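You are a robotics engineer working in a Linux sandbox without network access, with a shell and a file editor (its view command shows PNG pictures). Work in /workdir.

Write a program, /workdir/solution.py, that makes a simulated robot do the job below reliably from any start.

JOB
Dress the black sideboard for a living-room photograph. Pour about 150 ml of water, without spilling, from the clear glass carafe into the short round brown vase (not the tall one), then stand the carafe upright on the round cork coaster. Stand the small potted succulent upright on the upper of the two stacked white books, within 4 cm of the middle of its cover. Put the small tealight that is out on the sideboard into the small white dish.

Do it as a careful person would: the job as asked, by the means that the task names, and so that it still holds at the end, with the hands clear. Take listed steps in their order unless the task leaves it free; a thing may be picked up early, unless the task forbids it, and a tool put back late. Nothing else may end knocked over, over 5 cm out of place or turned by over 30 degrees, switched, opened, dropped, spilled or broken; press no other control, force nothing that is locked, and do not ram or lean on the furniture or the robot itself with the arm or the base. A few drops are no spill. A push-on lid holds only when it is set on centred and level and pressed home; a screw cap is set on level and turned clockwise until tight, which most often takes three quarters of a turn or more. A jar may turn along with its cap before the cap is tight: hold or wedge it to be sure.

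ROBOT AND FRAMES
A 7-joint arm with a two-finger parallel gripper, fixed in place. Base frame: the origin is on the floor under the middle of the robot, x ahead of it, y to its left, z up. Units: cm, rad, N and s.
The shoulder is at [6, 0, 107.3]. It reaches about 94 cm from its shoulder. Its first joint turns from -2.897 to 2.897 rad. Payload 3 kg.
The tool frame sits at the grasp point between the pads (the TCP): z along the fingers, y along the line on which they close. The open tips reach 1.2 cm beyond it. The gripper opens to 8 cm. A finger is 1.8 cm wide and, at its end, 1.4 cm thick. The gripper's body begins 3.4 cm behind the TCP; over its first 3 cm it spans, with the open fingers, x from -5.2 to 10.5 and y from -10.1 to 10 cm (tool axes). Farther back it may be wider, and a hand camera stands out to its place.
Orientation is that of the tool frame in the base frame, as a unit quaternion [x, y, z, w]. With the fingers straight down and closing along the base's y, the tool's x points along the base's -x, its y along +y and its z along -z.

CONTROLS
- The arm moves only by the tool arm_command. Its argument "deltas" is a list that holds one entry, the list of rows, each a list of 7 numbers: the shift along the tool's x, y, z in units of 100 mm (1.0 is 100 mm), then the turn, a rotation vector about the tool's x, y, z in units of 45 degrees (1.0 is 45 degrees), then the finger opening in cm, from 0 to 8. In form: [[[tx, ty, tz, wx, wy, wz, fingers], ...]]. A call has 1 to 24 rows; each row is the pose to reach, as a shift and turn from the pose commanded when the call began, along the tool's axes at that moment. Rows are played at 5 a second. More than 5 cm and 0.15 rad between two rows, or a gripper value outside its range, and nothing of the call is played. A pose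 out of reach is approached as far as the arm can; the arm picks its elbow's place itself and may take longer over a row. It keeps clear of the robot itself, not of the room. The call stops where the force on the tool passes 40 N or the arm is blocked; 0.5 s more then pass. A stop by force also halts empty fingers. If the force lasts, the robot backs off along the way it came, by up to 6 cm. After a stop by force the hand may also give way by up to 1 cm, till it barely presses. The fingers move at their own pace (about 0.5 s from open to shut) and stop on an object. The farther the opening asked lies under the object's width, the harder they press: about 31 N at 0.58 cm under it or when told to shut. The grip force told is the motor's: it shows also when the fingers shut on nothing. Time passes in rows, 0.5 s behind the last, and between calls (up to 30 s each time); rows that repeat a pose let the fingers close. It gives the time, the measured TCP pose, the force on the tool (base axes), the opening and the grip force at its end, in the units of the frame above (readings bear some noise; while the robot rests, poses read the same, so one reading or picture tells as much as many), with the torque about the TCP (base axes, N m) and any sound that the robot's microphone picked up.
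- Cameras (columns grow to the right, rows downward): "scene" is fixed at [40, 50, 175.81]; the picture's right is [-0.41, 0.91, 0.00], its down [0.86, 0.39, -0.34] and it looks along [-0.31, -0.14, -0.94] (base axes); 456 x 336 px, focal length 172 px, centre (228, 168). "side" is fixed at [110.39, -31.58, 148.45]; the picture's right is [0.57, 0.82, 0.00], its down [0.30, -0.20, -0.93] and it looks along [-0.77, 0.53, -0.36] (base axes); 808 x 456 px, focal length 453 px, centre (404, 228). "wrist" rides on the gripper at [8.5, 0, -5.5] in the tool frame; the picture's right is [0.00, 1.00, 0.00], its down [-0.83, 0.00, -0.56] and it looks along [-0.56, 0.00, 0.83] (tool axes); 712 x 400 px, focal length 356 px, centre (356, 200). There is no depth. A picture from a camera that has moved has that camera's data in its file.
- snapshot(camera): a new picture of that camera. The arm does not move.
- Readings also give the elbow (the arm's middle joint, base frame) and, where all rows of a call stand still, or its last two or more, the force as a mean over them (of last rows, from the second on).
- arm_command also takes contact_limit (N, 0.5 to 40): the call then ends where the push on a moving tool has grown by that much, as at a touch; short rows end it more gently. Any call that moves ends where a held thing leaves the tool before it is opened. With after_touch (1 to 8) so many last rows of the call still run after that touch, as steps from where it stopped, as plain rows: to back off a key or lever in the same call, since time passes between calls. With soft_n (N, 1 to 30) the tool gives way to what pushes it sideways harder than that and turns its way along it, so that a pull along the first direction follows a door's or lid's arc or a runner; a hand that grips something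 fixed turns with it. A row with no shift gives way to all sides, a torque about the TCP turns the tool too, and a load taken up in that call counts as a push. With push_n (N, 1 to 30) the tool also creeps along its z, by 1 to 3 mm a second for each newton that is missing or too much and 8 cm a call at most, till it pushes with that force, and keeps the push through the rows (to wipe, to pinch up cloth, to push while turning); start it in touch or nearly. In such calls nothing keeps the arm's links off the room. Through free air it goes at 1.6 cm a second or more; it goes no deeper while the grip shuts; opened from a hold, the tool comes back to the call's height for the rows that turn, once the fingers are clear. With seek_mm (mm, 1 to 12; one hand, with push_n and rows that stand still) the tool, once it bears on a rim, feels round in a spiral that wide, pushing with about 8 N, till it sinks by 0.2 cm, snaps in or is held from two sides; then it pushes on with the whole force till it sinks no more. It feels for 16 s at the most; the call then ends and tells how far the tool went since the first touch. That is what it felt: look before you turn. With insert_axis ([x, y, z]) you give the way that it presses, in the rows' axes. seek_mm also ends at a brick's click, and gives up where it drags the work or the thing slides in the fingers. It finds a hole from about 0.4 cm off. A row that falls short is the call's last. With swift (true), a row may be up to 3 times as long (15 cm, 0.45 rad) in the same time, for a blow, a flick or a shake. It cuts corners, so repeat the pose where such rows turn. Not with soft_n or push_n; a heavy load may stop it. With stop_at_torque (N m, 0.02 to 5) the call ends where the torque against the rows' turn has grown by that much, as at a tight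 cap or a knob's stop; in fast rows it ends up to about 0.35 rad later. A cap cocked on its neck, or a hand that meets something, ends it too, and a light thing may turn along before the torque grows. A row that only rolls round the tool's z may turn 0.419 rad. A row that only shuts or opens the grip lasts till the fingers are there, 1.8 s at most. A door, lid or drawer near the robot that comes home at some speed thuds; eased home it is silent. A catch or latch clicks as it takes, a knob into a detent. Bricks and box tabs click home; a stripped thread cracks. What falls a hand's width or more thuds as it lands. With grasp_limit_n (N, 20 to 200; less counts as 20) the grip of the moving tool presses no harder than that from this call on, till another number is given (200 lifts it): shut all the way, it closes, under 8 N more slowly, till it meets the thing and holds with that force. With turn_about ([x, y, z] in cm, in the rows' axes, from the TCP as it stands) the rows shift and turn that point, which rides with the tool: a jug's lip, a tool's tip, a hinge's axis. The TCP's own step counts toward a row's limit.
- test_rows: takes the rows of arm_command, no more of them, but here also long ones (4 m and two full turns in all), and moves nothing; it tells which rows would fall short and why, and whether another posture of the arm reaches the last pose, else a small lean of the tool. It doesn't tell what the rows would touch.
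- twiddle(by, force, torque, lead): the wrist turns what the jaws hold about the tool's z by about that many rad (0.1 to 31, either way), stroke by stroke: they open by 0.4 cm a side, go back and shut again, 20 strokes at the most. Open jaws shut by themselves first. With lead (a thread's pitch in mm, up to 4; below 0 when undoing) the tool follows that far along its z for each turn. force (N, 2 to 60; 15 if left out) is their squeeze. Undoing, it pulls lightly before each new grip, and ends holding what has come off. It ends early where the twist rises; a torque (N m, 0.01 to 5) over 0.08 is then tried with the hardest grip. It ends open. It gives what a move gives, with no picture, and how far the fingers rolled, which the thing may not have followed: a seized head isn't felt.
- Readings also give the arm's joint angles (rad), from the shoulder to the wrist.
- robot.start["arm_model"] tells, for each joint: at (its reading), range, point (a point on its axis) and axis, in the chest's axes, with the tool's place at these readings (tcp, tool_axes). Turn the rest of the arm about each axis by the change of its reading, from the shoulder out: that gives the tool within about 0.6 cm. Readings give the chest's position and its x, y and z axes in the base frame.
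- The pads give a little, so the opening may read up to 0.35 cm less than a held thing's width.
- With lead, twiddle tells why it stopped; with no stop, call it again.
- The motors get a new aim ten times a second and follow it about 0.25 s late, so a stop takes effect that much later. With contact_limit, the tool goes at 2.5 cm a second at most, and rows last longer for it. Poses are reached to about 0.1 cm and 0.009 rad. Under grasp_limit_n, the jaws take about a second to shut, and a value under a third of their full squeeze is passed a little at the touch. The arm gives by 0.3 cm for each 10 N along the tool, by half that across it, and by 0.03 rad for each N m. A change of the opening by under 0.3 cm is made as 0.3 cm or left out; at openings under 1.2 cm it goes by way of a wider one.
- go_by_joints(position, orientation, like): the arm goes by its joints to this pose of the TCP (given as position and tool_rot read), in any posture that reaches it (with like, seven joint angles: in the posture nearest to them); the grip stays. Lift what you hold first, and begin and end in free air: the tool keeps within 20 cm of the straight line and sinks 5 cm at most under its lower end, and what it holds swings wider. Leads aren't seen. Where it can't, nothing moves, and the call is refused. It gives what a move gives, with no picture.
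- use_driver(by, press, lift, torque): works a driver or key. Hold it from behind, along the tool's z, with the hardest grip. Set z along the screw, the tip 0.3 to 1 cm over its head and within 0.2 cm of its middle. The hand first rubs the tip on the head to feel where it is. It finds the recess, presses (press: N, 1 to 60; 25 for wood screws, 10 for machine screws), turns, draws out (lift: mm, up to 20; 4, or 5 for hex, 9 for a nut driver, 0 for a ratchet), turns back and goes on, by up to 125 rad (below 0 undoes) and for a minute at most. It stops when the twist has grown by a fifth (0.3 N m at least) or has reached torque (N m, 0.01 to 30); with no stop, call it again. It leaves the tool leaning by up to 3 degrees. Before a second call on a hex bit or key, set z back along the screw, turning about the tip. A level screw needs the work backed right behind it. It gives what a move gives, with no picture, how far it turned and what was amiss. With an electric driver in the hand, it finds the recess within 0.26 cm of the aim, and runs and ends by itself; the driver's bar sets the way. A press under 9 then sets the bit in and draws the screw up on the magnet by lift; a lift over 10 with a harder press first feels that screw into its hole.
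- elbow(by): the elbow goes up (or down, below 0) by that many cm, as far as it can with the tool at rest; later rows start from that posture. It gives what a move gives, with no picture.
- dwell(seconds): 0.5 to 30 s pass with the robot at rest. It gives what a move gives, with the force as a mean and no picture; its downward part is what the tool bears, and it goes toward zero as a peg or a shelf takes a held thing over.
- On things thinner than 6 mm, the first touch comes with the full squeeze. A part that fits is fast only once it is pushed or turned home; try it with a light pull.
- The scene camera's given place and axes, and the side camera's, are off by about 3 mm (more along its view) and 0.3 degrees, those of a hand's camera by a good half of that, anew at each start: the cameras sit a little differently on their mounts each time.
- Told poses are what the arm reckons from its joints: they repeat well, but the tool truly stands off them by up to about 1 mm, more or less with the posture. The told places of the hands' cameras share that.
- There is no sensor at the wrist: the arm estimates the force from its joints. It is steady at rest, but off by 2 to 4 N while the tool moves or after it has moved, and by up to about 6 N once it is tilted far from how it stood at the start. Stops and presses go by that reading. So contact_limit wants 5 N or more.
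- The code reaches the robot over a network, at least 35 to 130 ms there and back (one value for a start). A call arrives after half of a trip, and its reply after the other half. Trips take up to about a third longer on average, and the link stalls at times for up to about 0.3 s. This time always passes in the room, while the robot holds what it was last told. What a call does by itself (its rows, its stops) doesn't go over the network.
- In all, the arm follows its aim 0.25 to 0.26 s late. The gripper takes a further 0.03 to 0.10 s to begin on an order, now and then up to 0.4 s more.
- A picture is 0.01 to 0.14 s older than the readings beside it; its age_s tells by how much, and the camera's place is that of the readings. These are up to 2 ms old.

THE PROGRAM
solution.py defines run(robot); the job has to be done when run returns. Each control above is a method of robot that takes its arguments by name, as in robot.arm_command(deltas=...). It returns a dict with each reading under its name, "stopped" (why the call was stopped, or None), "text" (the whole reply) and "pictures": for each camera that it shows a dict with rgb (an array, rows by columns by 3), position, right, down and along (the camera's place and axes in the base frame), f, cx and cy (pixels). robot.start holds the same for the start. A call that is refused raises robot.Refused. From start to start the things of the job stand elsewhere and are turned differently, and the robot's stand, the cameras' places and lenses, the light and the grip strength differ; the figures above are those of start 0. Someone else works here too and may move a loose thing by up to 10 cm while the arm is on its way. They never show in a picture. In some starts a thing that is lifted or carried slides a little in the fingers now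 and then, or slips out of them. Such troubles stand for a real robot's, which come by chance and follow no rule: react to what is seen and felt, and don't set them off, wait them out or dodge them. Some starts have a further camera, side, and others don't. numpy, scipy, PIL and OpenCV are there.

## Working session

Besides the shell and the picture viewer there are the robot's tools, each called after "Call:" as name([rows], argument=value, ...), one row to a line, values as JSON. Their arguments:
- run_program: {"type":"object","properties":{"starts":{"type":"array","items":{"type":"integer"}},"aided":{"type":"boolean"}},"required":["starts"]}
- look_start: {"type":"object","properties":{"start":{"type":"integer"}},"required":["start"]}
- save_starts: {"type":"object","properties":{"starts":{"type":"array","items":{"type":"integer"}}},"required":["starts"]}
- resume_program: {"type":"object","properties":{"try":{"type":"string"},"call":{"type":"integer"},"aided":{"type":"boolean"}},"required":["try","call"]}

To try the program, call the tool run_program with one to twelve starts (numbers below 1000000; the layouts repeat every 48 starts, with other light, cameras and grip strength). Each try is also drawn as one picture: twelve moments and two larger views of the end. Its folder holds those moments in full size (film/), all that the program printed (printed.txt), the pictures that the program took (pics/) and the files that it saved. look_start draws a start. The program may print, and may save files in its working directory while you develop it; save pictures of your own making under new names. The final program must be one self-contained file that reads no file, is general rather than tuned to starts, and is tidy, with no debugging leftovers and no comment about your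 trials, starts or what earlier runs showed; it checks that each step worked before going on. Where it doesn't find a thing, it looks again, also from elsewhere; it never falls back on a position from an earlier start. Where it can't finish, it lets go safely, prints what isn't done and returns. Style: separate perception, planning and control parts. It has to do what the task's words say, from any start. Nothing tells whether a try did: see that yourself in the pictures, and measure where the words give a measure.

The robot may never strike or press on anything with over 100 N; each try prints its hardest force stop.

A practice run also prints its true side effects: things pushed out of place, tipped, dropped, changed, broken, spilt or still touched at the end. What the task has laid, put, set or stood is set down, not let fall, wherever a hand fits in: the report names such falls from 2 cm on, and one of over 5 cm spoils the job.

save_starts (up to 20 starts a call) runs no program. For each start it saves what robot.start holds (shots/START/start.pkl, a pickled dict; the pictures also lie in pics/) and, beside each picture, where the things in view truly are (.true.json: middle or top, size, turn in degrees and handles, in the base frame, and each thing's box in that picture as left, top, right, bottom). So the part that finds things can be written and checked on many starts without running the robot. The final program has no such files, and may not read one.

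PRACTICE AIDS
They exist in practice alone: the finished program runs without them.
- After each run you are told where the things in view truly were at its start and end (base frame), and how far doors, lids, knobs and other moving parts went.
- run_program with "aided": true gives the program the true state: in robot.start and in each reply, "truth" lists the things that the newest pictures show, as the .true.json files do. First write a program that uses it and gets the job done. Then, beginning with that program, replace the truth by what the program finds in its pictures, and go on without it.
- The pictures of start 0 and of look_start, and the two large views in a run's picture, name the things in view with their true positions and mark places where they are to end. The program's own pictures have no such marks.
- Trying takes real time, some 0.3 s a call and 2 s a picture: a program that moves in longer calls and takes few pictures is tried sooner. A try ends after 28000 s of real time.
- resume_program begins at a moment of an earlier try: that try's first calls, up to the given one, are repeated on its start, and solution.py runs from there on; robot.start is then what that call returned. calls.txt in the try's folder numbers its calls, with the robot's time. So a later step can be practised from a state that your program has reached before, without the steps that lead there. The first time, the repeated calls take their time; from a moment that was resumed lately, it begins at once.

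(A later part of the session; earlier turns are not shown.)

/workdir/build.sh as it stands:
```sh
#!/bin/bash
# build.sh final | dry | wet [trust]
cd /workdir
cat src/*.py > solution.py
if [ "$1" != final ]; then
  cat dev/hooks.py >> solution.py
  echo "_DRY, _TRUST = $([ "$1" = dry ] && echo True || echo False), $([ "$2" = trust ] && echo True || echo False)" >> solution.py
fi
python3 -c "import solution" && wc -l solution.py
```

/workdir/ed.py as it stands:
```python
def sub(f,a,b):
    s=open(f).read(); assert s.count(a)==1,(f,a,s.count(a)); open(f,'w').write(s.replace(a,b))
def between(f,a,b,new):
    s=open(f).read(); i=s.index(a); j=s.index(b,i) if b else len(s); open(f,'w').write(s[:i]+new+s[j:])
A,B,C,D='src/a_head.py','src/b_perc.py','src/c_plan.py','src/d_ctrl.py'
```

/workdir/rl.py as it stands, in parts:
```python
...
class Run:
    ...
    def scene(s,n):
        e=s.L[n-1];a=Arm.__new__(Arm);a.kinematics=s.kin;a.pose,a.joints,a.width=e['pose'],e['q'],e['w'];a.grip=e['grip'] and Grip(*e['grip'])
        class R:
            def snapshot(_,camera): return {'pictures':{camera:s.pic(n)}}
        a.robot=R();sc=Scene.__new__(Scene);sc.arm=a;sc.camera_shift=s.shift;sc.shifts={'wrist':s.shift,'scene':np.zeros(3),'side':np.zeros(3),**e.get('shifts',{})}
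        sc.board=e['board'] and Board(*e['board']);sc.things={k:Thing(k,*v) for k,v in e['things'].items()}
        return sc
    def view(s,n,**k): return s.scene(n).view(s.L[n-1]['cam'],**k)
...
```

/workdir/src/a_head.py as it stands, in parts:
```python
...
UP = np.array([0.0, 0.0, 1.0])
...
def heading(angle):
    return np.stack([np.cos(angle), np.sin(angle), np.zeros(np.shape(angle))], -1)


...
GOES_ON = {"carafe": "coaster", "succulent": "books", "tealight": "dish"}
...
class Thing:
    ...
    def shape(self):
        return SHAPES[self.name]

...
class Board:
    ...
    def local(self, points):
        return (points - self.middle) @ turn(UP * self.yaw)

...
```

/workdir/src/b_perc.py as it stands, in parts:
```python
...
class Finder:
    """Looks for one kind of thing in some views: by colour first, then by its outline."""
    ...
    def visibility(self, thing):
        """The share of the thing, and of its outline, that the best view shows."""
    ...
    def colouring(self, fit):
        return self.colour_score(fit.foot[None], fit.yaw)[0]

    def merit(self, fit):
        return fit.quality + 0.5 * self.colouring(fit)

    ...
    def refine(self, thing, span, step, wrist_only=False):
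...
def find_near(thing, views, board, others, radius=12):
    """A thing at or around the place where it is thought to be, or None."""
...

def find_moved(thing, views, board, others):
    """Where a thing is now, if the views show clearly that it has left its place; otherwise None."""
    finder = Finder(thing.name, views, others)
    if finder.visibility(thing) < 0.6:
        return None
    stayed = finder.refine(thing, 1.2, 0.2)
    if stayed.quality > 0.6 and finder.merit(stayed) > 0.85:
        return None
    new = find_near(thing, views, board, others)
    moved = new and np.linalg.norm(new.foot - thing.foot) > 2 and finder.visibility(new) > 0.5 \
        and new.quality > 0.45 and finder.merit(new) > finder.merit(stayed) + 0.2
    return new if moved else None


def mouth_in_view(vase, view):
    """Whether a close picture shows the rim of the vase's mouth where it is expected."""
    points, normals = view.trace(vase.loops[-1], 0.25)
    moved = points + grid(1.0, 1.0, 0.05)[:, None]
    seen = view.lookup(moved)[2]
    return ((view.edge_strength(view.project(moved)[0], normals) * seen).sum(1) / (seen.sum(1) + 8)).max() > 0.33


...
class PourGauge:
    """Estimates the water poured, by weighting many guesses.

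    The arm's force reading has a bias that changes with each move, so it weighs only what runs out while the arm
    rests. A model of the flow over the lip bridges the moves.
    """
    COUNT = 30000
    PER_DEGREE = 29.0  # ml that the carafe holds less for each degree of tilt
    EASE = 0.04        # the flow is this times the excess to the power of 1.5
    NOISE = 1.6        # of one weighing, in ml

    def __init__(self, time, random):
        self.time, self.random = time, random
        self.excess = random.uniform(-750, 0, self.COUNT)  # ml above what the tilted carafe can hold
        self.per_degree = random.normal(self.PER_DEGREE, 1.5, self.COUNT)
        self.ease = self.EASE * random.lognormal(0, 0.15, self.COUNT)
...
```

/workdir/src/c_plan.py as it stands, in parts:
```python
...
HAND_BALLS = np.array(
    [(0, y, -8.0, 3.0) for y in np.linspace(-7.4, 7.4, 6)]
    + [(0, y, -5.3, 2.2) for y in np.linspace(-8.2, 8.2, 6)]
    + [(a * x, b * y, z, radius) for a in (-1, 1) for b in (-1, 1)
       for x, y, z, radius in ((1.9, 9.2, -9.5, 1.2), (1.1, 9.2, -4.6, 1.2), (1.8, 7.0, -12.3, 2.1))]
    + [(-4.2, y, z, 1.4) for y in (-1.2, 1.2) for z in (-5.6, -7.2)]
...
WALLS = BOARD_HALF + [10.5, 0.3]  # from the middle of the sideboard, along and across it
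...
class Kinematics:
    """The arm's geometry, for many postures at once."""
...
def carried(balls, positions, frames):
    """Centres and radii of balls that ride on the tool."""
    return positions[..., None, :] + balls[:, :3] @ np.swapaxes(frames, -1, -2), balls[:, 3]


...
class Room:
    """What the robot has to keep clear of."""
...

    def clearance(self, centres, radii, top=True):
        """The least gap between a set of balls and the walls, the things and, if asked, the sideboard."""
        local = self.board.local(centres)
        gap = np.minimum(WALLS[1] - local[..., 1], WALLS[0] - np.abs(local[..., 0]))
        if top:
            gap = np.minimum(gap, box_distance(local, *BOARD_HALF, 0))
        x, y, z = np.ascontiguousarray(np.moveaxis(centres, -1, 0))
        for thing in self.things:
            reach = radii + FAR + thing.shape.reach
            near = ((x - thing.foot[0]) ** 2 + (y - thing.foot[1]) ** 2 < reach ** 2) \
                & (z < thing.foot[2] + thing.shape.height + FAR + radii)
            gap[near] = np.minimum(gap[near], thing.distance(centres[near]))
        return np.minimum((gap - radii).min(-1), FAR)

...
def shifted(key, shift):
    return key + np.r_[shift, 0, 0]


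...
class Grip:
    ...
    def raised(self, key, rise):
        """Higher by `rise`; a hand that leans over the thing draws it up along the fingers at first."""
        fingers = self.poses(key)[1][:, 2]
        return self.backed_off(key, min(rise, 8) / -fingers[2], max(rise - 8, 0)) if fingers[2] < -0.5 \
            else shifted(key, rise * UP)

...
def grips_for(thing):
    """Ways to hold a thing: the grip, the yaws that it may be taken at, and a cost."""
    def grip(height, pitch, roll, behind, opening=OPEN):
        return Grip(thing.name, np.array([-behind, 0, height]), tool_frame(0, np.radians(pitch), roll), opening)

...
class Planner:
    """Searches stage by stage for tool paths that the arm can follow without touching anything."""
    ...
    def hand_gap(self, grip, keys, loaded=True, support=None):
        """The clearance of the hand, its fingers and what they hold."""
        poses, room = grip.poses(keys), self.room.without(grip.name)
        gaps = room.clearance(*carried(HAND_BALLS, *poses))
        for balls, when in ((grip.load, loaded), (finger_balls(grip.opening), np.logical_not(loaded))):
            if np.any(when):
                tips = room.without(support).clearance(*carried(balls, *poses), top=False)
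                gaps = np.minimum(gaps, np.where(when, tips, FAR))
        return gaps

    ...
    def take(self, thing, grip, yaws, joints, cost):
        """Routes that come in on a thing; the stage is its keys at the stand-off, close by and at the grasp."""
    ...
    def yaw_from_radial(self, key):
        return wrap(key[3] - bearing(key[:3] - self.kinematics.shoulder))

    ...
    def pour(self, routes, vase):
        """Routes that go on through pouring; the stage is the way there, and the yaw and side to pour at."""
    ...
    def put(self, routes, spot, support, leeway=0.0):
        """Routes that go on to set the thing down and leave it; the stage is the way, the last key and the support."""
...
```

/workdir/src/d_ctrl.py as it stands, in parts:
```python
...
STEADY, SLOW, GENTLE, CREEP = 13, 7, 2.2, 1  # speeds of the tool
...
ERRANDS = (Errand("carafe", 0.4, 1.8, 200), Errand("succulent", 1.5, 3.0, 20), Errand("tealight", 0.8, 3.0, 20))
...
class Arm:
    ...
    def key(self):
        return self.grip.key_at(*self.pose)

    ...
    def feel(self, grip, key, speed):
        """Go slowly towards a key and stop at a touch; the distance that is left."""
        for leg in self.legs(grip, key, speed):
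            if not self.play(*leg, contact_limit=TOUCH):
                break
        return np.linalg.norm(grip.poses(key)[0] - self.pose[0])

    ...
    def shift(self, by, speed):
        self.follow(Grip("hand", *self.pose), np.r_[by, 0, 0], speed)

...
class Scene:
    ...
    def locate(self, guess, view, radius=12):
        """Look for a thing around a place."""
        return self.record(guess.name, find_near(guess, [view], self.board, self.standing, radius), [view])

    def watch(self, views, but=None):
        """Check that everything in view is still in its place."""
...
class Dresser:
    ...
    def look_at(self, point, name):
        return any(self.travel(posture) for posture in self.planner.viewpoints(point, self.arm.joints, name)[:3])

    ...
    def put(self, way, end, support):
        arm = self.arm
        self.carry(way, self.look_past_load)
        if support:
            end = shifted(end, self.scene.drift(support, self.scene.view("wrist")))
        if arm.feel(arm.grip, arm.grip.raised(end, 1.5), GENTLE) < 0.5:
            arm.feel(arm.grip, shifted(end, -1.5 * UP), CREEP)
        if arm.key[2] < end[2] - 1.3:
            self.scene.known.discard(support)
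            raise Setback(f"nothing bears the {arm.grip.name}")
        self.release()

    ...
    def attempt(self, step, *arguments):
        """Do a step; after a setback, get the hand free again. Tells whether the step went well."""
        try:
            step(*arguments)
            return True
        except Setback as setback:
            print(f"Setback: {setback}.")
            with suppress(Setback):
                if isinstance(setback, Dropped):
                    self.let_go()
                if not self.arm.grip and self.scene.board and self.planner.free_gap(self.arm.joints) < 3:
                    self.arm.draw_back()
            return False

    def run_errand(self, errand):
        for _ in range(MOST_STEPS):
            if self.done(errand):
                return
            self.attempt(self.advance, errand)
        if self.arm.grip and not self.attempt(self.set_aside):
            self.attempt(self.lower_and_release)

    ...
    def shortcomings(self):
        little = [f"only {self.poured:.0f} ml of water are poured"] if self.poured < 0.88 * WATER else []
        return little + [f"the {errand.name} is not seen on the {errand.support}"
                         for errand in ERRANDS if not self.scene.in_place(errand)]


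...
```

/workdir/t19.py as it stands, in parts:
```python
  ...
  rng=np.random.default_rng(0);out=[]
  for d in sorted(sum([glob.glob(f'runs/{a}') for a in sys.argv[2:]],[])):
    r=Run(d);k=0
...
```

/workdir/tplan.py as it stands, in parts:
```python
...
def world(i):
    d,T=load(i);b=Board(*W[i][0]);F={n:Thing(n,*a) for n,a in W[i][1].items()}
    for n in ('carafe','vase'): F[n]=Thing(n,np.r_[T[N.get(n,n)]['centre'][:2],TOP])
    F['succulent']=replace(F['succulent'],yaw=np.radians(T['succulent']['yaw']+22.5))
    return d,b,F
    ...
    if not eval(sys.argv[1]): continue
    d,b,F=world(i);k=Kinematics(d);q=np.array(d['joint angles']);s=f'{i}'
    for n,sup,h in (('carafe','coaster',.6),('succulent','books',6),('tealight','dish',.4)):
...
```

```bash
cd /workdir && export OMP_NUM_THREADS=1 OPENBLAS_NUM_THREADS=1; for s in 58 59 53; do echo $s; grep -E '^  [WT] ' runs/013_start$s/printed.txt | tail -27 | sed -E 's/ +/ /g; s/ tilt [0-9.]+//; s/ end [0-9]+//; s/now //; s/[],[]//g; s/ W //' | tr '\n' ';'; echo; done; python3 - <<'E'
from tplan import *
d,b,F=world(18);k=Kinematics(d);q=np.array(d['joint angles']);P=Planner(k,Room(b,list(F.values())),rng)
print({n:b.local(t.foot)[:2] for n,t in F.items()},b.local(k.shoulder))
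g,y,c=grips_for(F['carafe'])[0];r=P.take(F['carafe'],g,y,q,0);print(len(r),sorted({round(np.degrees(P.yaw_from_radial(x.key))) for x in r}))
r2=P.pour(r,F['vase']);print(len(r2),[(round(np.degrees(P.yaw_from_radial(x.key))),x.stages['pour'][2],round(x.cost)) for x in r2]);print(len(P.put(r2,F['coaster'].seat,'coaster',.4)))
E
```

```text
58
 T 92.80 0.95;93.85 0.35 1.19 -5.17 2;95.25 0.38 1.22 -5.23 1;96.35 0.39 1.21 -5.25 0; T 97.20 2.46;98.35 1.7 2.09 -5.81 2;99.85 1.75 2.08 -5.81 1;100.85 1.74 2.07 -5.82 0; T 102.40 1.35;103.45 1.21 1.08 -5.65 1;104.95 1.2 1.08 -5.63 1;105.95 1.23 1.1 -5.6 2; T 106.70 1.11;107.75 0.78 2.32 -4.84 4;109.25 0.84 2.51 -4.7 8;110.35 0.84 2.52 -4.66 20; T 111.00 2.07;112.15 0.81 2.8 -5.05 36;113.65 0.81 2.82 -4.81 78;114.65 0.82 2.83 -4.73 88;115.75 0.82 2.8 -4.64 97;116.75 0.81 2.8 -4.62 100; T 117.50 1.60;118.65 0.98 2.46 -3.39 121;120.05 0.96 2.44 -3.25 135;121.15 0.93 2.43 -3.15 143;122.15 0.94 2.43 -3.09 149;
59
112.05 -1.03 0.36 -6.91 0; T 112.80 2.41;114.05 -0.51 -0.51 -6.47 3;115.65 -0.51 -0.52 -6.45 2;116.75 -0.52 -0.51 -6.43 2; T 117.50 1.08;118.75 -0.01 -0.29 -7.07 4;120.35 0.0 -0.27 -7.09 2;121.45 -0.02 -0.28 -7.06 3; T 122.30 2.13;123.45 -0.29 0.17 -6.51 8;125.05 -0.25 0.18 -6.43 12;126.15 -0.25 0.15 -6.39 18; T 126.90 1.02;128.15 -1.15 -0.14 -6.27 27;129.95 -1.19 -0.16 -6.17 45;131.15 -1.17 -0.18 -6.12 56; T 131.90 1.79;133.15 -0.79 0.63 -6.12 79;134.75 -0.75 0.66 -5.93 98;135.95 -0.78 0.66 -5.84 107;137.05 -0.78 0.64 -5.8 111; T 137.90 1.17;139.05 -0.03 1.13 -5.19 128;140.65 0.05 1.15 -5.09 140;141.75 0.07 1.16 -5.04 145;142.95 0.06 1.13 -5.02 148;
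53
89.65 0.08 2.34 -11.32 1;90.75 0.08 2.35 -11.33 0; T 91.50 1.74;92.55 -0.62 1.63 -11.24 1;93.95 -0.62 1.62 -11.24 1;95.05 -0.63 1.61 -11.2 2; T 96.00 1.69;97.05 -1.54 1.24 -10.45 5;98.55 -1.53 1.23 -10.43 2;99.65 -1.54 1.23 -10.43 1; T 100.30 1.66;101.45 -0.43 2.87 -10.5 2;102.85 -0.43 2.88 -10.44 4;103.85 -0.41 2.9 -10.41 7; T 104.60 1.46;105.75 0.25 2.37 -9.32 14;107.15 0.25 2.38 -9.13 47;108.15 0.23 2.36 -9.06 60;109.25 0.26 2.36 -8.99 68; T 110.00 1.22;111.05 0.71 2.77 -8.36 84;112.45 0.72 2.76 -8.24 96;113.55 0.73 2.79 -8.19 101; T 114.40 1.59;115.55 0.73 2.9 -8.15 125;116.95 0.71 2.92 -7.95 140;117.95 0.71 2.87 -7.88 147;
{'radio': array([63.5,  5. ]), 'books': array([-9.5, -4.3]), 'succulent': array([ 54.8, -11.8]), 'vase': array([-32.1,  -6. ]), 'tall vase': array([-51.4,  -3.2]), 'carafe': array([29.6, -4.8]), 'dish': array([43.8,  2.9]), 'coaster': array([26.1, 15.3]), 'tealight': array([ 43.4, -14. ])} [ 20.4 -60.1   9.1]
50 [-65, -50, 40, 55, 70, 85]
30 [(15, -1, 5), (30, -1, 5), (30, -1, 5), (30, -1, 5), (30, -1, 5), (15, -1, 5), (15, -1, 6), (30, -1, 6), (15, -1, 6), (15, -1, 6), (15, -1, 6), (30, -1, 6), (30, -1, 6), (-34, -1, 6), (-34, -1, 6), (-18, -1, 6), (-18, -1, 6), (-18, -1, 6), (-34, -1, 6), (-18, -1, 6), (30, -1, 6), (-28, 1, 7), (-34, -1, 7), (30, -1, 7), (15, -1, 7), (-12, 1, 7), (-12, 1, 8), (-18, -1, 8), (30, -1, 8), (4, 1, 8)]
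0
```

```bash
cd /workdir && export OMP_NUM_THREADS=1 OPENBLAS_NUM_THREADS=1; python3 - <<'E'
import numpy as np
for wall in (.2,.35):
    z=np.arange(1.0,25.2,.02);r=np.interp(z,[.6,8.2,19.6,22,25.2],[5.45,5.5,3.3,3.5,4.1])-wall;o=[]
    for th in (84,87.2,89.4,92.1):
        t=np.radians(th);low=z*np.cos(t)-r*np.sin(t);k=low.argmax();lev=low[k]
        d=np.clip((lev-low)/np.sin(t),0,2*r)*(z<=z[k]);a=np.arccos(1-d/r);V=(r*r*(a-np.sin(a)*np.cos(a))).sum()*.02;o.append((th,round(V),round(V/(np.pi*r[100]**2),2)))
    print(wall,round(np.pi*r[100]**2),[tuple(map(float,x)) for x in o])
from ed import *
sub(C,'''    def clearance(self, centres, radii, top=True):
        """The least gap between a set of balls and the walls, the things and, if asked, the sideboard."""
        local = self.board.local(centres)
        gap = np.minimum(WALLS[1] - local[..., 1], WALLS[0] - np.abs(local[..., 0]))''','''    def clearance(self, centres, radii, top=True, wall_slack=0.0):
        """The least gap between a set of balls and the walls, the things and, if asked, the sideboard."""
        local = self.board.local(centres)
        gap = np.minimum(WALLS[1] - local[..., 1], WALLS[0] - np.abs(local[..., 0])) + wall_slack''')
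sub(C,'''        gaps = room.clearance(*carried(HAND_BALLS, *poses))
''','''        gaps = room.clearance(*carried(HAND_BALLS, *poses))
        slack = 1.5 if support else 0.0  # a support may lie so near the wall that its thing only just fits
''')
sub(C,"*carried(balls, *poses), top=False)","*carried(balls, *poses), top=False, wall_slack=slack)")
E
python3 tplan.py 'i in (18,22)'; ./build.sh wet
```

```text
0.2 87 [(84.0, 316.0, 3.62), (87.2, 221.0, 2.54), (89.4, 166.0, 1.9), (92.1, 104.0, 1.19)]
0.35 82 [(84.0, 310.0, 3.77), (87.2, 217.0, 2.64), (89.4, 163.0, 1.98), (92.1, 102.0, 1.24)]
18 | car c10 p-0 y30s-1 gap1.0 4s | suc c3 p90 1s | tea c4 p80 3s
22 | car c8 p-0 y17s-1 gap0.9 4s | suc c3 p90 1s | tea c9 p71 4s
1796 solution.py
```

Call:
run_program(starts=[60,66,69,70,72,76], aided=true)

```text
start 60: the program ran to its end; ended at 287 s after 223 calls; force stops 0; side effects: none; picture: runs/014_start60/film.png
truly, at the start (base frame, cm): carafe middle [45.0, 10.2, 110.8], turned 0.0 degrees; round vase middle [52.0, 59.0, 106.7], turned -19.0 degrees; coaster middle [63.0, 10.2, 98.5], turned 0.0 degrees; succulent middle [51.4, -6.1, 103.4], turned 176.0 degrees; travel guide middle [49.9, 35.2, 102.7], turned -86.0 degrees; tealight middle [36.9, -27.4, 99.0], turned 176.0 degrees; trinket dish middle [69.3, -7.8, 99.4], turned -36.0 degrees; travel guide cover middle [50.2, 35.2, 104.0], turned to -0.0 degrees (shut 0.0, open 178.0); gardening book cover middle [50.2, 35.2, 101.0], turned to -0.0 degrees (shut 0.0, open 178.0); gardening book middle [49.8, 35.2, 99.7], turned -90.0 degrees
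truly, at the end (base frame, cm): carafe middle [63.1, 9.8, 111.4], turned 16.0 degrees; round vase middle [52.0, 59.0, 106.7], turned -19.0 degrees; coaster middle [63.0, 10.2, 98.5], turned 0.0 degrees; succulent middle [49.8, 35.2, 109.4], turned -137.0 degrees; travel guide middle [49.9, 35.2, 102.7], turned -86.0 degrees; tealight middle [69.1, -8.3, 99.8], turned -126.0 degrees; trinket dish middle [69.1, -8.3, 99.4], turned -36.0 degrees
truly, parts that move: travel guide cover turns from 0 (shut) to 178 (open) degrees: -0 at the start, -0 to -0 on the way, -0 at the end; gardening book cover turns from 0 (shut) to 178 (open) degrees: -0 at the start, -0 to -0 on the way, -0 at the end; top drawer slides from 0 (shut) to 300 (open) mm: 0 at the start, 0 to 0 on the way, 0 at the end; radio volume knob turns from 0 (shut) to 270 (open) degrees: 0 at the start, 0 to 0 on the way, 0 at the end; radio tuning knob turns from 0 (shut) to 270 (open) degrees: 0 at the start, 0 to 0 on the way, 0 at the end
                                                                                                                                                                                                                                                                                                                                                                                                                                                                                                                                                                                                                                                                                                                                                                                                                                                                                                                                                                                                                                                                                                                                                                                                                                                                                                                                                                                                                               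                                                                                                                                                                                                                                                                                                                                                                                                                                                                                                                                                                                                                                                                                 42s took w7.1; 126s poured 151; 174s took w7.72; 209s TRUE tealight [36.9, -27.4, 99.0]->[40.9, -32.8, 99.0]; 209s TRUE tealight [40.9, -32.8, 99.0]->[42.2, -34.6, 99.0]; 209s saw tealight #57 q0.65 e[-1.52  2.05]; 209s ! take: the tealight is not where it was; 214s ! take: the tealight is not where it was; 229s took w3.7; 236s ! carry: the tealight slipped out of the fingers; 256s took w3.73; 284s TRUE trinket dish [69.3, -7.8, 99.4]->[69.1, -8.3, 99.4] END 287s

start 66: the program ran to its end; ended at 266 s after 193 calls; force stops 0; side effects: none; picture: runs/014_start66/film.png
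truly, at the start (base frame, cm): carafe middle [51.6, 32.5, 110.8], turned -21.0 degrees; round vase middle [7.2, 75.4, 106.7], turned 130.0 degrees; coaster middle [63.5, 49.1, 98.5], turned -172.0 degrees; succulent middle [64.6, 9.6, 103.4], turned 2.0 degrees; travel guide middle [24.4, 60.3, 102.7], turned -41.0 degrees; tealight middle [54.9, 16.1, 99.0], turned -67.0 degrees; trinket dish middle [67.1, 27.8, 99.4], turned -135.0 degrees
truly, at the end (base frame, cm): carafe middle [63.1, 48.7, 111.4], turned -25.0 degrees; round vase middle [7.2, 75.4, 106.7], turned 130.0 degrees; coaster middle [63.5, 49.1, 98.5], turned -172.0 degrees; succulent middle [24.2, 60.3, 109.4], turned 90.0 degrees; travel guide middle [24.4, 60.3, 102.7], turned -41.0 degrees; tealight middle [66.4, 27.8, 99.8], turned -136.0 degrees; trinket dish middle [66.5, 27.6, 99.4], turned -135.0 degrees
truly, parts that move: travel guide cover turns from 0 (shut) to 178 (open) degrees: -0 at the start, -0 to -0 on the way, -0 at the end; gardening book cover turns from 0 (shut) to 178 (open) degrees: -0 at the start, -0 to -0 on the way, -0 at the end; top drawer slides from 0 (shut) to 300 (open) mm: 0 at the start, 0 to 0 on the way, 0 at the end; radio volume knob turns from 0 (shut) to 270 (open) degrees: 0 at the start, 0 to 0 on the way, 0 at the end; radio tuning knob turns from 0 (shut) to 270 (open) degrees: 0 at the start, 0 to 0 on the way, 0 at the end
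                                                                                                                                                                                                                                                                                                                                                                                                                                                                                                                                                                                                                                                                                                                                                                                                                                                                                                                                                                                                                                                                                                                                                                                                                                                                                                                                                                                                                                                                                                                                                                                                                                                                                                                                                                                                                                                                                                                                                                                                                                                                                                                                                                                                                                                                          26s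 go off; 27s go off; 43s took w7.1; 126s poured 150; 166s TRUE succulent [64.6, 9.6, 103.4]->[69.7, 3.6, 103.4]; 166s ! take: the succulent is not where it was; 187s took w7.72; 215s saw succulent #55 q0.34 e[ 0.56 -1.08]; 236s took w3.72; 264s TRUE trinket dish [67.1, 27.8, 99.4]->[66.5, 27.6, 99.4] END 266s

start 69: the program ran to its end; ended at 255 s after 196 calls; force stops 0; side effects: none; picture: runs/014_start69/film.png
truly, at the start (base frame, cm): carafe middle [29.0, 25.2, 110.8], turned -37.0 degrees; round vase middle [-1.6, 62.3, 106.7], turned 27.0 degrees; coaster middle [41.0, 40.4, 98.5], turned -163.0 degrees; succulent middle [47.4, 11.0, 103.4], turned 101.0 degrees; travel guide middle [20.7, 49.8, 102.7], turned -41.0 degrees; tealight middle [50.9, 23.0, 99.0], turned -71.0 degrees; trinket dish middle [62.4, 36.5, 99.4], turned 132.0 degrees
truly, at the end (base frame, cm): carafe middle [40.9, 40.2, 111.4], turned -53.0 degrees; round vase middle [-1.6, 62.3, 106.7], turned 27.0 degrees; coaster middle [40.9, 40.4, 98.5], turned -163.0 degrees; succulent middle [20.8, 49.9, 109.4], turned 160.0 degrees; travel guide middle [20.7, 49.8, 102.7], turned -41.0 degrees; tealight middle [61.6, 35.9, 99.8], turned -18.0 degrees; trinket dish middle [61.7, 36.2, 99.4], turned 134.0 degrees
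truly, parts that move: travel guide cover turns from 0 (shut) to 178 (open) degrees: -0 at the start, -0 to -0 on the way, -0 at the end; gardening book cover turns from 0 (shut) to 178 (open) degrees: -0 at the start, -0 to -0 on the way, -0 at the end; top drawer slides from 0 (shut) to 300 (open) mm: 0 at the start, 0 to 0 on the way, 0 at the end; radio volume knob turns from 0 (shut) to 270 (open) degrees: 0 at the start, 0 to 0 on the way, 0 at the end; radio tuning knob turns from 0 (shut) to 270 (open) degrees: 0 at the start, 0 to 0 on the way, 0 at the end
                                                                                                                                                                                                                                                                                                                                                                                                                                                                                                                                                                                                                                                                                                                                                                                                                                                                                                                                                                                                                                                                                                                                                                                                                                                                                                                                                                                                                                                                                                                                                                                                                                                                                                                                                                                                                                                                                                  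                                                                                                                                                                                                                                                                                                                                                                                                                                                                                                                                                        42s took w6.98; 128s poured 149; 175s took w7.74; 221s took w3.71; 251s TRUE trinket dish [62.4, 36.5, 99.4]->[61.7, 36.2, 99.4] END 255s

start 70: the program ran to its end; ended at 239 s after 179 calls; force stops 0; side effects: none; picture: runs/014_start70/film.png
truly, at the start (base frame, cm): carafe middle [55.9, 7.6, 110.8], turned 112.0 degrees; round vase middle [53.1, 58.8, 106.7], turned -8.0 degrees; coaster middle [71.7, 10.6, 98.5], turned 65.0 degrees; succulent middle [43.4, -19.2, 103.4], turned -140.0 degrees; travel guide middle [62.8, 35.0, 102.7], turned -86.0 degrees; tealight middle [68.4, -19.8, 99.0], turned -53.0 degrees; trinket dish middle [71.1, -8.7, 99.4], turned 110.0 degrees
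truly, at the end (base frame, cm): carafe middle [71.7, 10.7, 111.4], turned 74.0 degrees; round vase middle [53.1, 58.8, 106.7], turned -9.0 degrees; coaster middle [71.7, 10.6, 98.5], turned 65.0 degrees; succulent middle [62.6, 34.9, 109.4], turned -95.0 degrees; travel guide middle [62.8, 35.0, 102.7], turned -86.0 degrees; tealight middle [70.0, -9.0, 99.8], turned 3.0 degrees; trinket dish middle [70.6, -9.0, 99.4], turned 111.0 degrees
truly, parts that move: radio volume knob turns from 0 (shut) to 270 (open) degrees: 0 at the start, 0 to 0 on the way, 0 at the end; radio tuning knob turns from 0 (shut) to 270 (open) degrees: 0 at the start, 0 to 0 on the way, 0 at the end; travel guide cover turns from 0 (shut) to 178 (open) degrees: -0 at the start, -0 to -0 on the way, -0 at the end; gardening book cover turns from 0 (shut) to 178 (open) degrees: -0 at the start, -0 to -0 on the way, -0 at the end; top drawer slides from 0 (shut) to 300 (open) mm: 0 at the start, 0 to 0 on the way, 0 at the end
                                                                                                                                                                                                                                                                                                                                                                                                                                                                                                                                                                                                                                                                                                                                                                                                                                                                                                                                                                                                                                                                                                                                                                                                                                                                                                                                                                                                                                  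                                                                                                                                                                                                                                                                                                                                                                                                                                                                                                                                                                                                                                                                                                                                                                                                                                                                                                                                                                           42s took w7.09; 118s poured 149; 162s took w7.71; 187s saw succulent #48 q0.25 e[-1.35  0.39]; 208s took w3.71; 235s TRUE trinket dish [71.1, -8.7, 99.4]->[70.6, -9.0, 99.4] END 239s

start 72: the program ran to its end; ended at 253 s after 192 calls; force stops 0; side effects: none; picture: runs/014_start72/film.png
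truly, at the start (base frame, cm): carafe middle [58.3, 27.9, 110.8], turned -132.0 degrees; round vase middle [18.2, 70.2, 106.7], turned -136.0 degrees; coaster middle [62.9, 45.5, 98.5], turned -130.0 degrees; succulent middle [69.4, 13.9, 103.4], turned 132.0 degrees; travel guide middle [32.2, 52.4, 102.7], turned -41.0 degrees; tealight middle [88.5, -2.2, 99.0], turned 93.0 degrees; trinket dish middle [74.7, 33.2, 99.4], turned -47.0 degrees; travel guide cover middle [32.4, 52.7, 104.0], turned to -0.0 degrees (shut 0.0, open 178.0); gardening book cover middle [32.5, 52.7, 101.0], turned to -0.0 degrees (shut 0.0, open 178.0); gardening book middle [32.2, 52.4, 99.7], turned -45.0 degrees
truly, at the end (base frame, cm): carafe middle [62.9, 45.6, 111.4], turned -115.0 degrees; round vase middle [18.2, 70.2, 106.7], turned -137.0 degrees; coaster middle [62.9, 45.5, 98.5], turned -130.0 degrees; succulent middle [32.0, 52.3, 109.4], turned 168.0 degrees; travel guide middle [32.2, 52.4, 102.7], turned -41.0 degrees; tealight middle [73.7, 32.1, 99.8], turned 105.0 degrees; trinket dish middle [74.1, 32.9, 99.4], turned -47.0 degrees
truly, parts that move: travel guide cover turns from 0 (shut) to 178 (open) degrees: -0 at the start, -0 to -0 on the way, -0 at the end; gardening book cover turns from 0 (shut) to 178 (open) degrees: -0 at the start, -0 to -0 on the way, -0 at the end; top drawer slides from 0 (shut) to 300 (open) mm: 0 at the start, 0 to 0 on the way, 0 at the end; radio volume knob turns from 0 (shut) to 270 (open) degrees: 0 at the start, 0 to 0 on the way, 0 at the end; radio tuning knob turns from 0 (shut) to 270 (open) degrees: 0 at the start, 0 to 0 on the way, 0 at the end
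                                                                                                                                                                                                                                                                                                                                                                                                                                                                                                                                                                                                                                                                                                                                                                                                                                                                                                                                                                                                                                                                                                                                                                                                                                                                                                                                                                                                                                                                                                                                                                                                                                                                                                                                                                                                                                                                                                                                                                                                                                                                                                                                                                                                                                                                                                                                                                                                                                                           40s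 took w7.08; 122s poured 151; 173s took w7.72; 218s took w3.7; 250s TRUE trinket dish [74.7, 33.2, 99.4]->[74.1, 32.9, 99.4] END 253s

start 76: the program ran to its end; ended at 253 s after 192 calls; force stops 0; side effects: none; picture: runs/014_start76/film.png
truly, at the start (base frame, cm): carafe middle [25.9, 37.8, 110.8], turned 45.0 degrees; round vase middle [12.0, 85.5, 106.7], turned 46.0 degrees; coaster middle [46.4, 47.8, 98.5], turned 4.0 degrees; succulent middle [32.9, 23.8, 103.4], turned 161.0 degrees; travel guide middle [11.6, 58.9, 102.7], turned -41.0 degrees; tealight middle [46.4, 14.0, 99.0], turned -133.0 degrees; trinket dish middle [59.7, 38.7, 99.4], turned 13.0 degrees; travel guide cover middle [11.9, 59.1, 104.0], turned to -0.0 degrees (shut 0.0, open 178.0); gardening book cover middle [11.9, 59.1, 101.0], turned to -0.0 degrees (shut 0.0, open 178.0); gardening book middle [11.6, 58.9, 99.7], turned -45.0 degrees
truly, at the end (base frame, cm): carafe middle [46.1, 47.5, 111.4], turned 50.0 degrees; round vase middle [12.0, 85.5, 106.7], turned 46.0 degrees; coaster middle [46.4, 47.8, 98.5], turned 4.0 degrees; succulent middle [12.0, 59.4, 109.4], turned -140.0 degrees; travel guide middle [11.6, 58.9, 102.7], turned -41.0 degrees; tealight middle [59.0, 38.4, 99.8], turned 138.0 degrees; trinket dish middle [59.3, 38.7, 99.4], turned 11.0 degrees
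truly, parts that move: travel guide cover turns from 0 (shut) to 178 (open) degrees: -0 at the start, -0 to -0 on the way, -0 at the end; gardening book cover turns from 0 (shut) to 178 (open) degrees: -0 at the start, -0 to -0 on the way, -0 at the end; radio volume knob turns from 0 (shut) to 270 (open) degrees: 0 at the start, 0 to 0 on the way, 0 at the end; radio tuning knob turns from 0 (shut) to 270 (open) degrees: 0 at the start, 0 to 0 on the way, 0 at the end; top drawer slides from 0 (shut) to 300 (open) mm: 0 at the start, 0 to 0 on the way, 0 at the end
                                                                                                                                                                                                                                                                                                                                                                                                                                                                                                                                                                                                                                                                                                                                                                                                                                                                                                                                                                                                                                                                                                                                                                                                                                                                                                                                                                                                                                                                                                                                                                                                                                                                                                                                                                                                                                                                                                  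                                                                                                                                                                                                                                                                                                                                                                                                                                                                                                                                             27s go off; 41s took w7.09; 119s poured 149; 173s took w7.7; 219s took w3.71; 250s TRUE trinket dish [59.7, 38.7, 99.4]->[59.3, 38.7, 99.4] END 253s
```

```bash
cd /workdir; export OMP_NUM_THREADS=1; for s in 66 76; do grep -B2 -A1 'go off$' runs/014_start$s/printed.txt | sed -E 's/ F .* q / /; s/ +/ /g'; done; grep -B2 -A1 'go off$' runs/013_start53/printed.txt | sed -E 's/ F .* q / /; s/ +/ /g'; for s in 60 66 69 70 72 76; do echo -n "$s: "; grep -E '^  W ' runs/014_start$s/printed.txt | tr -d '[],' | awk 'NR==1{a=b=$3;c=d=$4;e=f=$5}{if($3<a)a=$3;if($3>b)b=$3;if($4<c)c=$4;if($4>d)d=$4;if($5<e)e=$5;if($5>f)f=$5}END{print a,b,c,d,e,f}'; grep -B3 -A2 '> release' runs/014_start$s/printed.txt | tail -6 | sed -E 's/ q \[.*\]//; s/ +/ /g' | cut -c1-75 | grep -v release| sed -n '2,4p'; done; awk '/^229s/,/^246s/' runs/014_start60/printed.txt | head -34 | sed -E 's/ q \[.*\]//; s/ +/ /g' | cut -c1-150; K=1 python3 lv.py t60 t66 t69 t70 t72 t76 > /dev/null
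```

```text
9s > take
 t 25.6 [ 30.74 28.74 142. ] [ 0.43 -0.47 -0.02 1.82 0.85 1.87 0.3 ] 
26s go off
[ 1.47 -0.69 -0.61 1.88 0.42 1.56 0.64]
 t 27.1 [ 41.33 17.04 140.4 ] [ 0.32 -0.54 -0.29 2.08 1.11 1.67 0.64] 
27s go off
[ 0.9 -0.72 -0.62 2.11 0.85 1.4 0.79]
 t 24.4 [ 45.16 7.5 134.32] [-0.36 0.34 1.04 1.17 -0.67 2.81 -0.3 ] 
 t 26.8 [ 12.19 34.91 135.73] [ 0.14 0.32 1.97 1.75 -1.22 2.79 -0.85] 
27s go off
[ 0.4 0.58 1.93 1.71 -1.31 3.02 -0.69]
 t 262.1 [ 35.73 7.57 157.73] [-0.89 -0.11 0.68 0.63 0.53 2.47 0.22] 
 t 264.4 [ 33.35 10.69 158.7 ] [-0.23 -0.13 0.33 0.64 0.29 2.42 0.15] 
264s go off
[ 0.08 -0.09 0.13 0.6 0.22 2.43 0.2 ]
60: 0.69 2.78 -1.05 0.94 -10.8 -8.61
 t 267.6 [ 69.15 -7.9 100.52] F [-0.6, 2.1, -0.1] w 3.73 18.8 stopped in ro
 t 268.6 [ 69.15 -7.9 100.52] F [-0.6, 2.13, -0.25] w 3.7 18.8 
 t 274.8 [ 69.14 -7.91 100.59] F [0.42, 1.52, 1.42] w 4.08 0.0 
66: -2.27 0.1 -1.05 1.05 -10.54 -6.08
 t 248.4 [ 66.78 28.04 100.62] F [-0.5, 0.5, 0.4] w 3.72 20.9 stopped in ro
 t 249.5 [ 66.78 28.04 100.63] F [-0.56, 0.55, 0.06] w 3.72 20.7 
 t 255.6 [ 66.85 28.13 100.95] F [0.82, 1.01, 4.87] w 4.28 0.1 
69: 0.17 2.91 0.99 3.02 -6.1 -2.86
 t 237.7 [ 62.04 35.96 100.75] F [0.9, 0.8, 4.1] w 3.71 17.1 stopped in row
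 t 238.7 [ 62.04 35.97 100.75] F [1.01, 1.04, 3.65] w 3.71 17.6 
 t 244.9 [ 61.97 35.94 100.82] F [0.9, 0.56, 5.7] w 4.0 0.0 
70: 2.5 4.47 -1.98 -0.08 -7.24 -5.01
 t 221.1 [ 70.53 -8.66 100.69] F [-2.1, 1.2, 2.5] w 3.71 17.9 stopped in ro
 t 222.2 [ 70.53 -8.66 100.69] F [-1.87, 1.13, 2.19] w 3.71 18.2 
 t 228.4 [ 70.53 -8.61 100.83] F [-1.18, 1.74, 3.45] w 3.95 0.1 
72: -2.33 -0.73 -1.37 0.13 -10.53 -8.7
 t 235.4 [ 74.3 32.45 100.81] F [-1.9, 0.9, 1.9] w 3.7 18.3 stopped in row 
 t 236.5 [ 74.31 32.45 100.81] F [-1.95, 0.92, 1.73] w 3.7 17.9 
 t 242.7 [ 74.22 32.39 100.92] F [-0.7, 0.98, 3.33] w 4.12 0.0 
76: -0.91 1.94 -0.75 1.65 -9.26 -5.66
 t 238.0 [ 58.97 38.04 100.94] F [1.7, -2.1, 1.7] w 3.71 19.3 stopped in ro
 t 239.0 [ 58.96 38.04 100.93] F [2.04, -1.9, 1.76] w 3.71 19.6 
 t 240.6 [ 58.99 38.04 101.01] F [1.38, -1.55, 3.13] w 4.57 0.2 
229s took w3.7
229s > put
229s > carry
 t 231.1 [ 42.06 -34.56 102.81] F [0.9, 2.4, -1.9] w 3.7 18.4 
231s > look_past_load
 pic 66 wrist
 pic 67 scene
 t 235.7 [ 53.29 -10.25 104.26] F [-0.2, 2.3, -1.1] w 1.22 0.1 stopped in row 17: the held thing left the tool; the commanded pose is
236s ! carry: the tealight slipped out of the fingers
Setback: the tealight slipped out of the fingers.
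 t 237.3 [ 53.3 -10.26 104.26] F [0.32, 2.81, -1.05] w 4.21 0.1 
237s > seek
237s > look_at
 t 239.3 [ 46.64 -8.77 123.16] F [0.8, 1.4, -1.4] w 4.21 0.1 
239s TRUE tealight [42.2, -34.6, 102.2]->[48.9, -11.5, 99.0]
 pic 68 wrist
 seen tealight [ 48.76 -11.46 98.2 ] 0 q0.81 err [-0.14 0.04]
239s > take
 t 242.6 [ 48.72 -11.43 116.78] F [0.3, 2.2, 0.0] w 4.21 0.1 
 t 244.1 [ 48.78 -11.44 116.71] F [0.43, 2.15, -0.63] w 5.62 0.0 
 pic 69 wrist
 pic 70 scene
 seen tealight [ 48.82 -11.37 98.2 ] 0 q0.80 err [-0.08 0.13]
 t 247.1 [ 48.81 -11.44 105.76] F [-0.1, 1.3, 0.6] w 5.62 0.0 
 pic 71 wrist
 pic 72 scene
 seen tealight [ 48.82 -11.37 98.2 ] 0 q0.76 err [-0.08 0.13]
 t 250.1 [ 48.87 -11.36 102.76] F [0.4, 0.8, 1.5] w 5.62 0.1 
 pic 73 wrist
 pic 74 scene
 seen tealight [ 48.82 -11.37 98.2 ] 0 q0.64 err [-0.08 0.13]
250s > close_on
 t 253.5 [ 48.81 -11.32 99.77] F [0.6, 2.9, 0.3] w 5.62 0.0 
 t 255.7 [ 48.8 -11.3 99.77] F [0.93, 2.96, -0.11] w 3.73 18.0 
```

View /workdir/v/a.jpg

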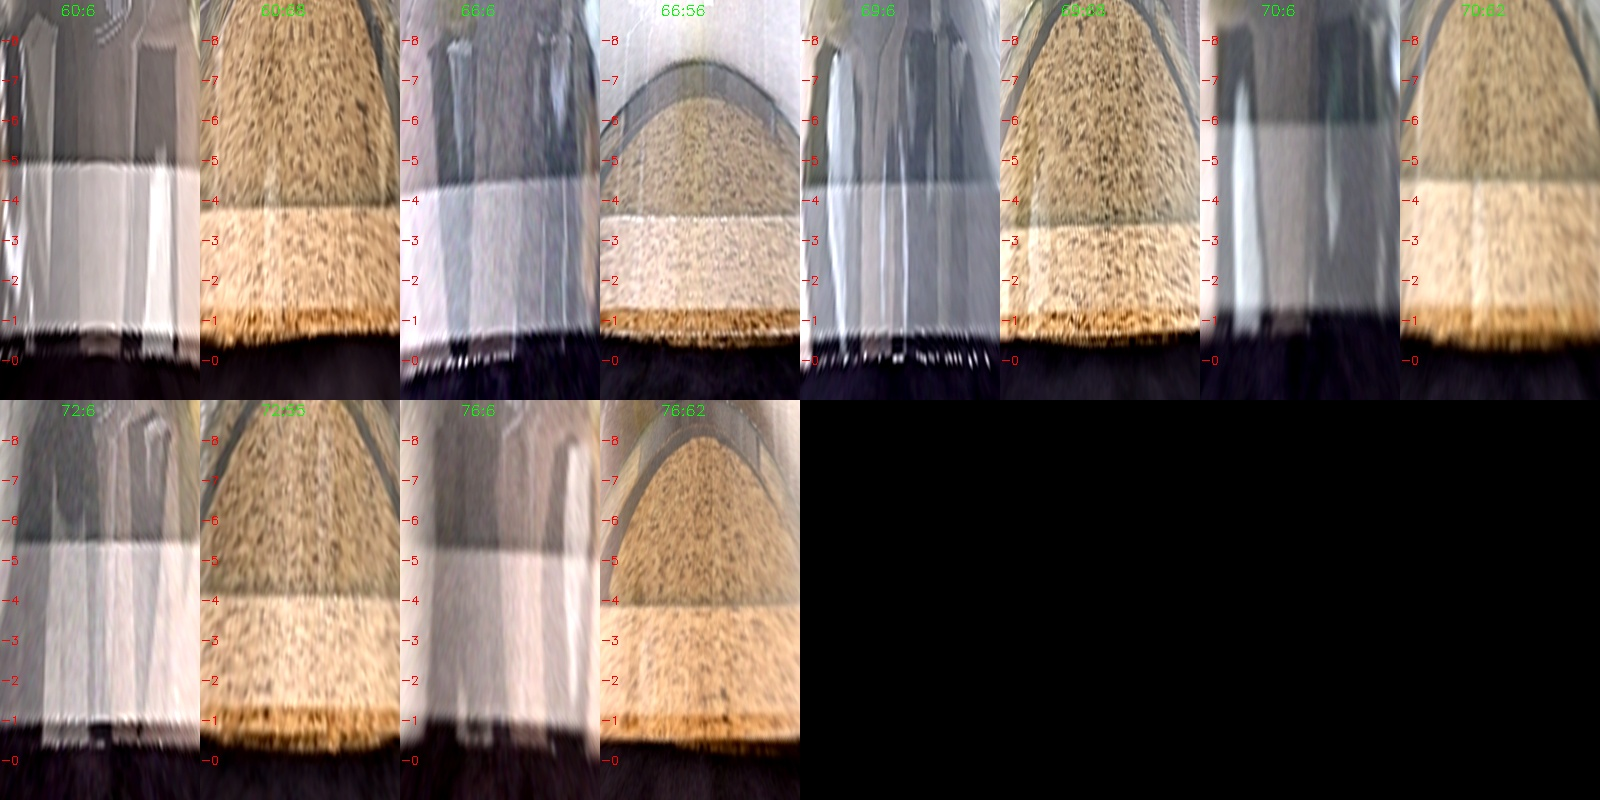

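```bash
cd /workdir && export OMP_NUM_THREADS=1 OPENBLAS_NUM_THREADS=1; python3 - <<'E'
from ed import *
sub(B,"PER_DEGREE = 29.0","PER_DEGREE = 27.5")
between(B,'def find_moved','def mouth_in_view','''def find_moved(thing, views, board, others):
    """Where a thing is now, if the views show clearly that it has left its place; otherwise None."""
    finder = Finder(thing.name, views, others)
    needed = 0.8
    if finder.visibility(thing) > 0.6:
        stayed = finder.refine(thing, 1.2, 0.2)
        if stayed.quality > 0.6 and finder.merit(stayed) > 0.85:
            return None
        needed = finder.merit(stayed) + 0.2
    elif thing.name not in ("coaster", "dish"):  # their places are often hidden by what is brought to them
        return None
    new = find_near(thing, views, board, others)
    moved = new and np.linalg.norm(new.foot - thing.foot) > 2 and finder.visibility(new) > 0.4 \\
        and new.quality > 0.45 and finder.merit(new) > needed
    return new if moved else None


''')
between(D,'        if arm.feel(arm.grip, arm.grip.raised(end, 1.5)','        if arm.key[2] < end[2]','''        if arm.feel(arm.grip, arm.grip.raised(end, 1.5), GENTLE) < 0.5:
            arm.feel(arm.grip, shifted(end, (0.1 if support == "dish" else -1.5) * UP), CREEP)
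        if support == "dish":
            arm.shift(0.35 * UP, CREEP)  # room for the fingers to open inside the dish's sloping wall
''')
sub(D,'''        except Setback as setback:
            print(f"Setback: {setback}.")
            with suppress(Setback):''','''        except (Setback, self.arm.robot.Refused) as setback:
            print(f"Setback: {setback}.")
            with suppress(Setback, self.arm.robot.Refused):''')
E
cat > tw2.py <<'E'
# supports: false alarms over whole runs, detection during put
from rl import *
rng=np.random.default_rng(0)
for d in sorted(sum([glob.glob(f'runs/{a}') for a in sys.argv[1:]],[])):
    r=Run(d);o={k:'' for k in GOES_ON.values()}
    for n,e in enumerate(r.L[:80],1):
        if e['cam']=='scene' and e['board'] and r.L[n-2]['cam']=='wrist':
            sc=r.scene(n);V=[r.view(n-1),r.view(n)]
            for t in sc.standing:
                m=t.name in o and find_moved(t,V,sc.board,sc.standing)
                if m: f=Finder(t.name,V,sc.standing);print('FALSE',r.start,n,t.name,m.foot-t.foot,f'new q{m.quality:.2f} c{f.colouring(m):.2f} vis {f.visibility(t):.2f} {f.visibility(m):.2f}')
            if e['grip'] and (n>22):
                t=sc.things[GOES_ON[e['grip'][0]]];k=0
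                for _ in range(3):
                    b=replace(t,foot=t.foot+rng.uniform(4,10)*heading(rng.uniform(0,7)));m=find_moved(b,V,sc.board,sc.standing);k+=bool(m and np.linalg.norm(m.foot-t.foot)<1.5)
                o[t.name]+=str(k)
    print(r.start,o,flush=True)
E
(python3 tw2.py '013*5?' '012*50' '011*5[4-7]' > o1.txt 2>&1 & python3 tw2.py '014*' '010*' > o2.txt 2>&1; wait); cat o1.txt o2.txt
```

```text
54 {'coaster': '0', 'books': '01', 'dish': '3'}
55 {'coaster': '0', 'books': '1', 'dish': '3'}
56 {'coaster': '0', 'books': '0', 'dish': '3'}
57 {'coaster': '00', 'books': '0', 'dish': '33'}
50 {'coaster': '333', 'books': '03', 'dish': '333'}
53 {'coaster': '333', 'books': '0000', 'dish': '333'}
58 {'coaster': '310', 'books': '330', 'dish': '3333'}
59 {'coaster': '300', 'books': '30', 'dish': '33'}
48 {'coaster': '0', 'books': '22', 'dish': '33'}
49 {'coaster': '', 'books': '23', 'dish': '33'}
60 {'coaster': '333', 'books': '00', 'dish': '131'}
66 {'coaster': '30', 'books': '330', 'dish': '33'}
69 {'coaster': '330', 'books': '32', 'dish': '333'}
70 {'coaster': '0', 'books': '000', 'dish': '033'}
72 {'coaster': '300', 'books': '331', 'dish': '333'}
76 {'coaster': '300', 'books': '30', 'dish': '332'}
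```

```bash
cd /workdir && export OMP_NUM_THREADS=1 OPENBLAS_NUM_THREADS=1; python3 - <<'E'
from ed import *
between(D,'        for guess in guesses:','        return any(self.look_at(scene.board','''        for guess in guesses:
            if self.look_at(guess.foot + guess.shape.height / 2 * UP, name):
                view = scene.view("wrist")
                if scene.locate(guess, view, 18):
                    scene.watch([view], but=name)
                    return True
''')
between(D,'            for _ in range(2):\n                for errand','    def shortcomings','''            for _ in range(2):
                for errand in ERRANDS:
                    self.run_errand(errand)
                if self.attempt(self.stand_back) and not self.shortcomings():
                    break

''')
E
./build.sh dry
```

```text
1803 solution.py
```

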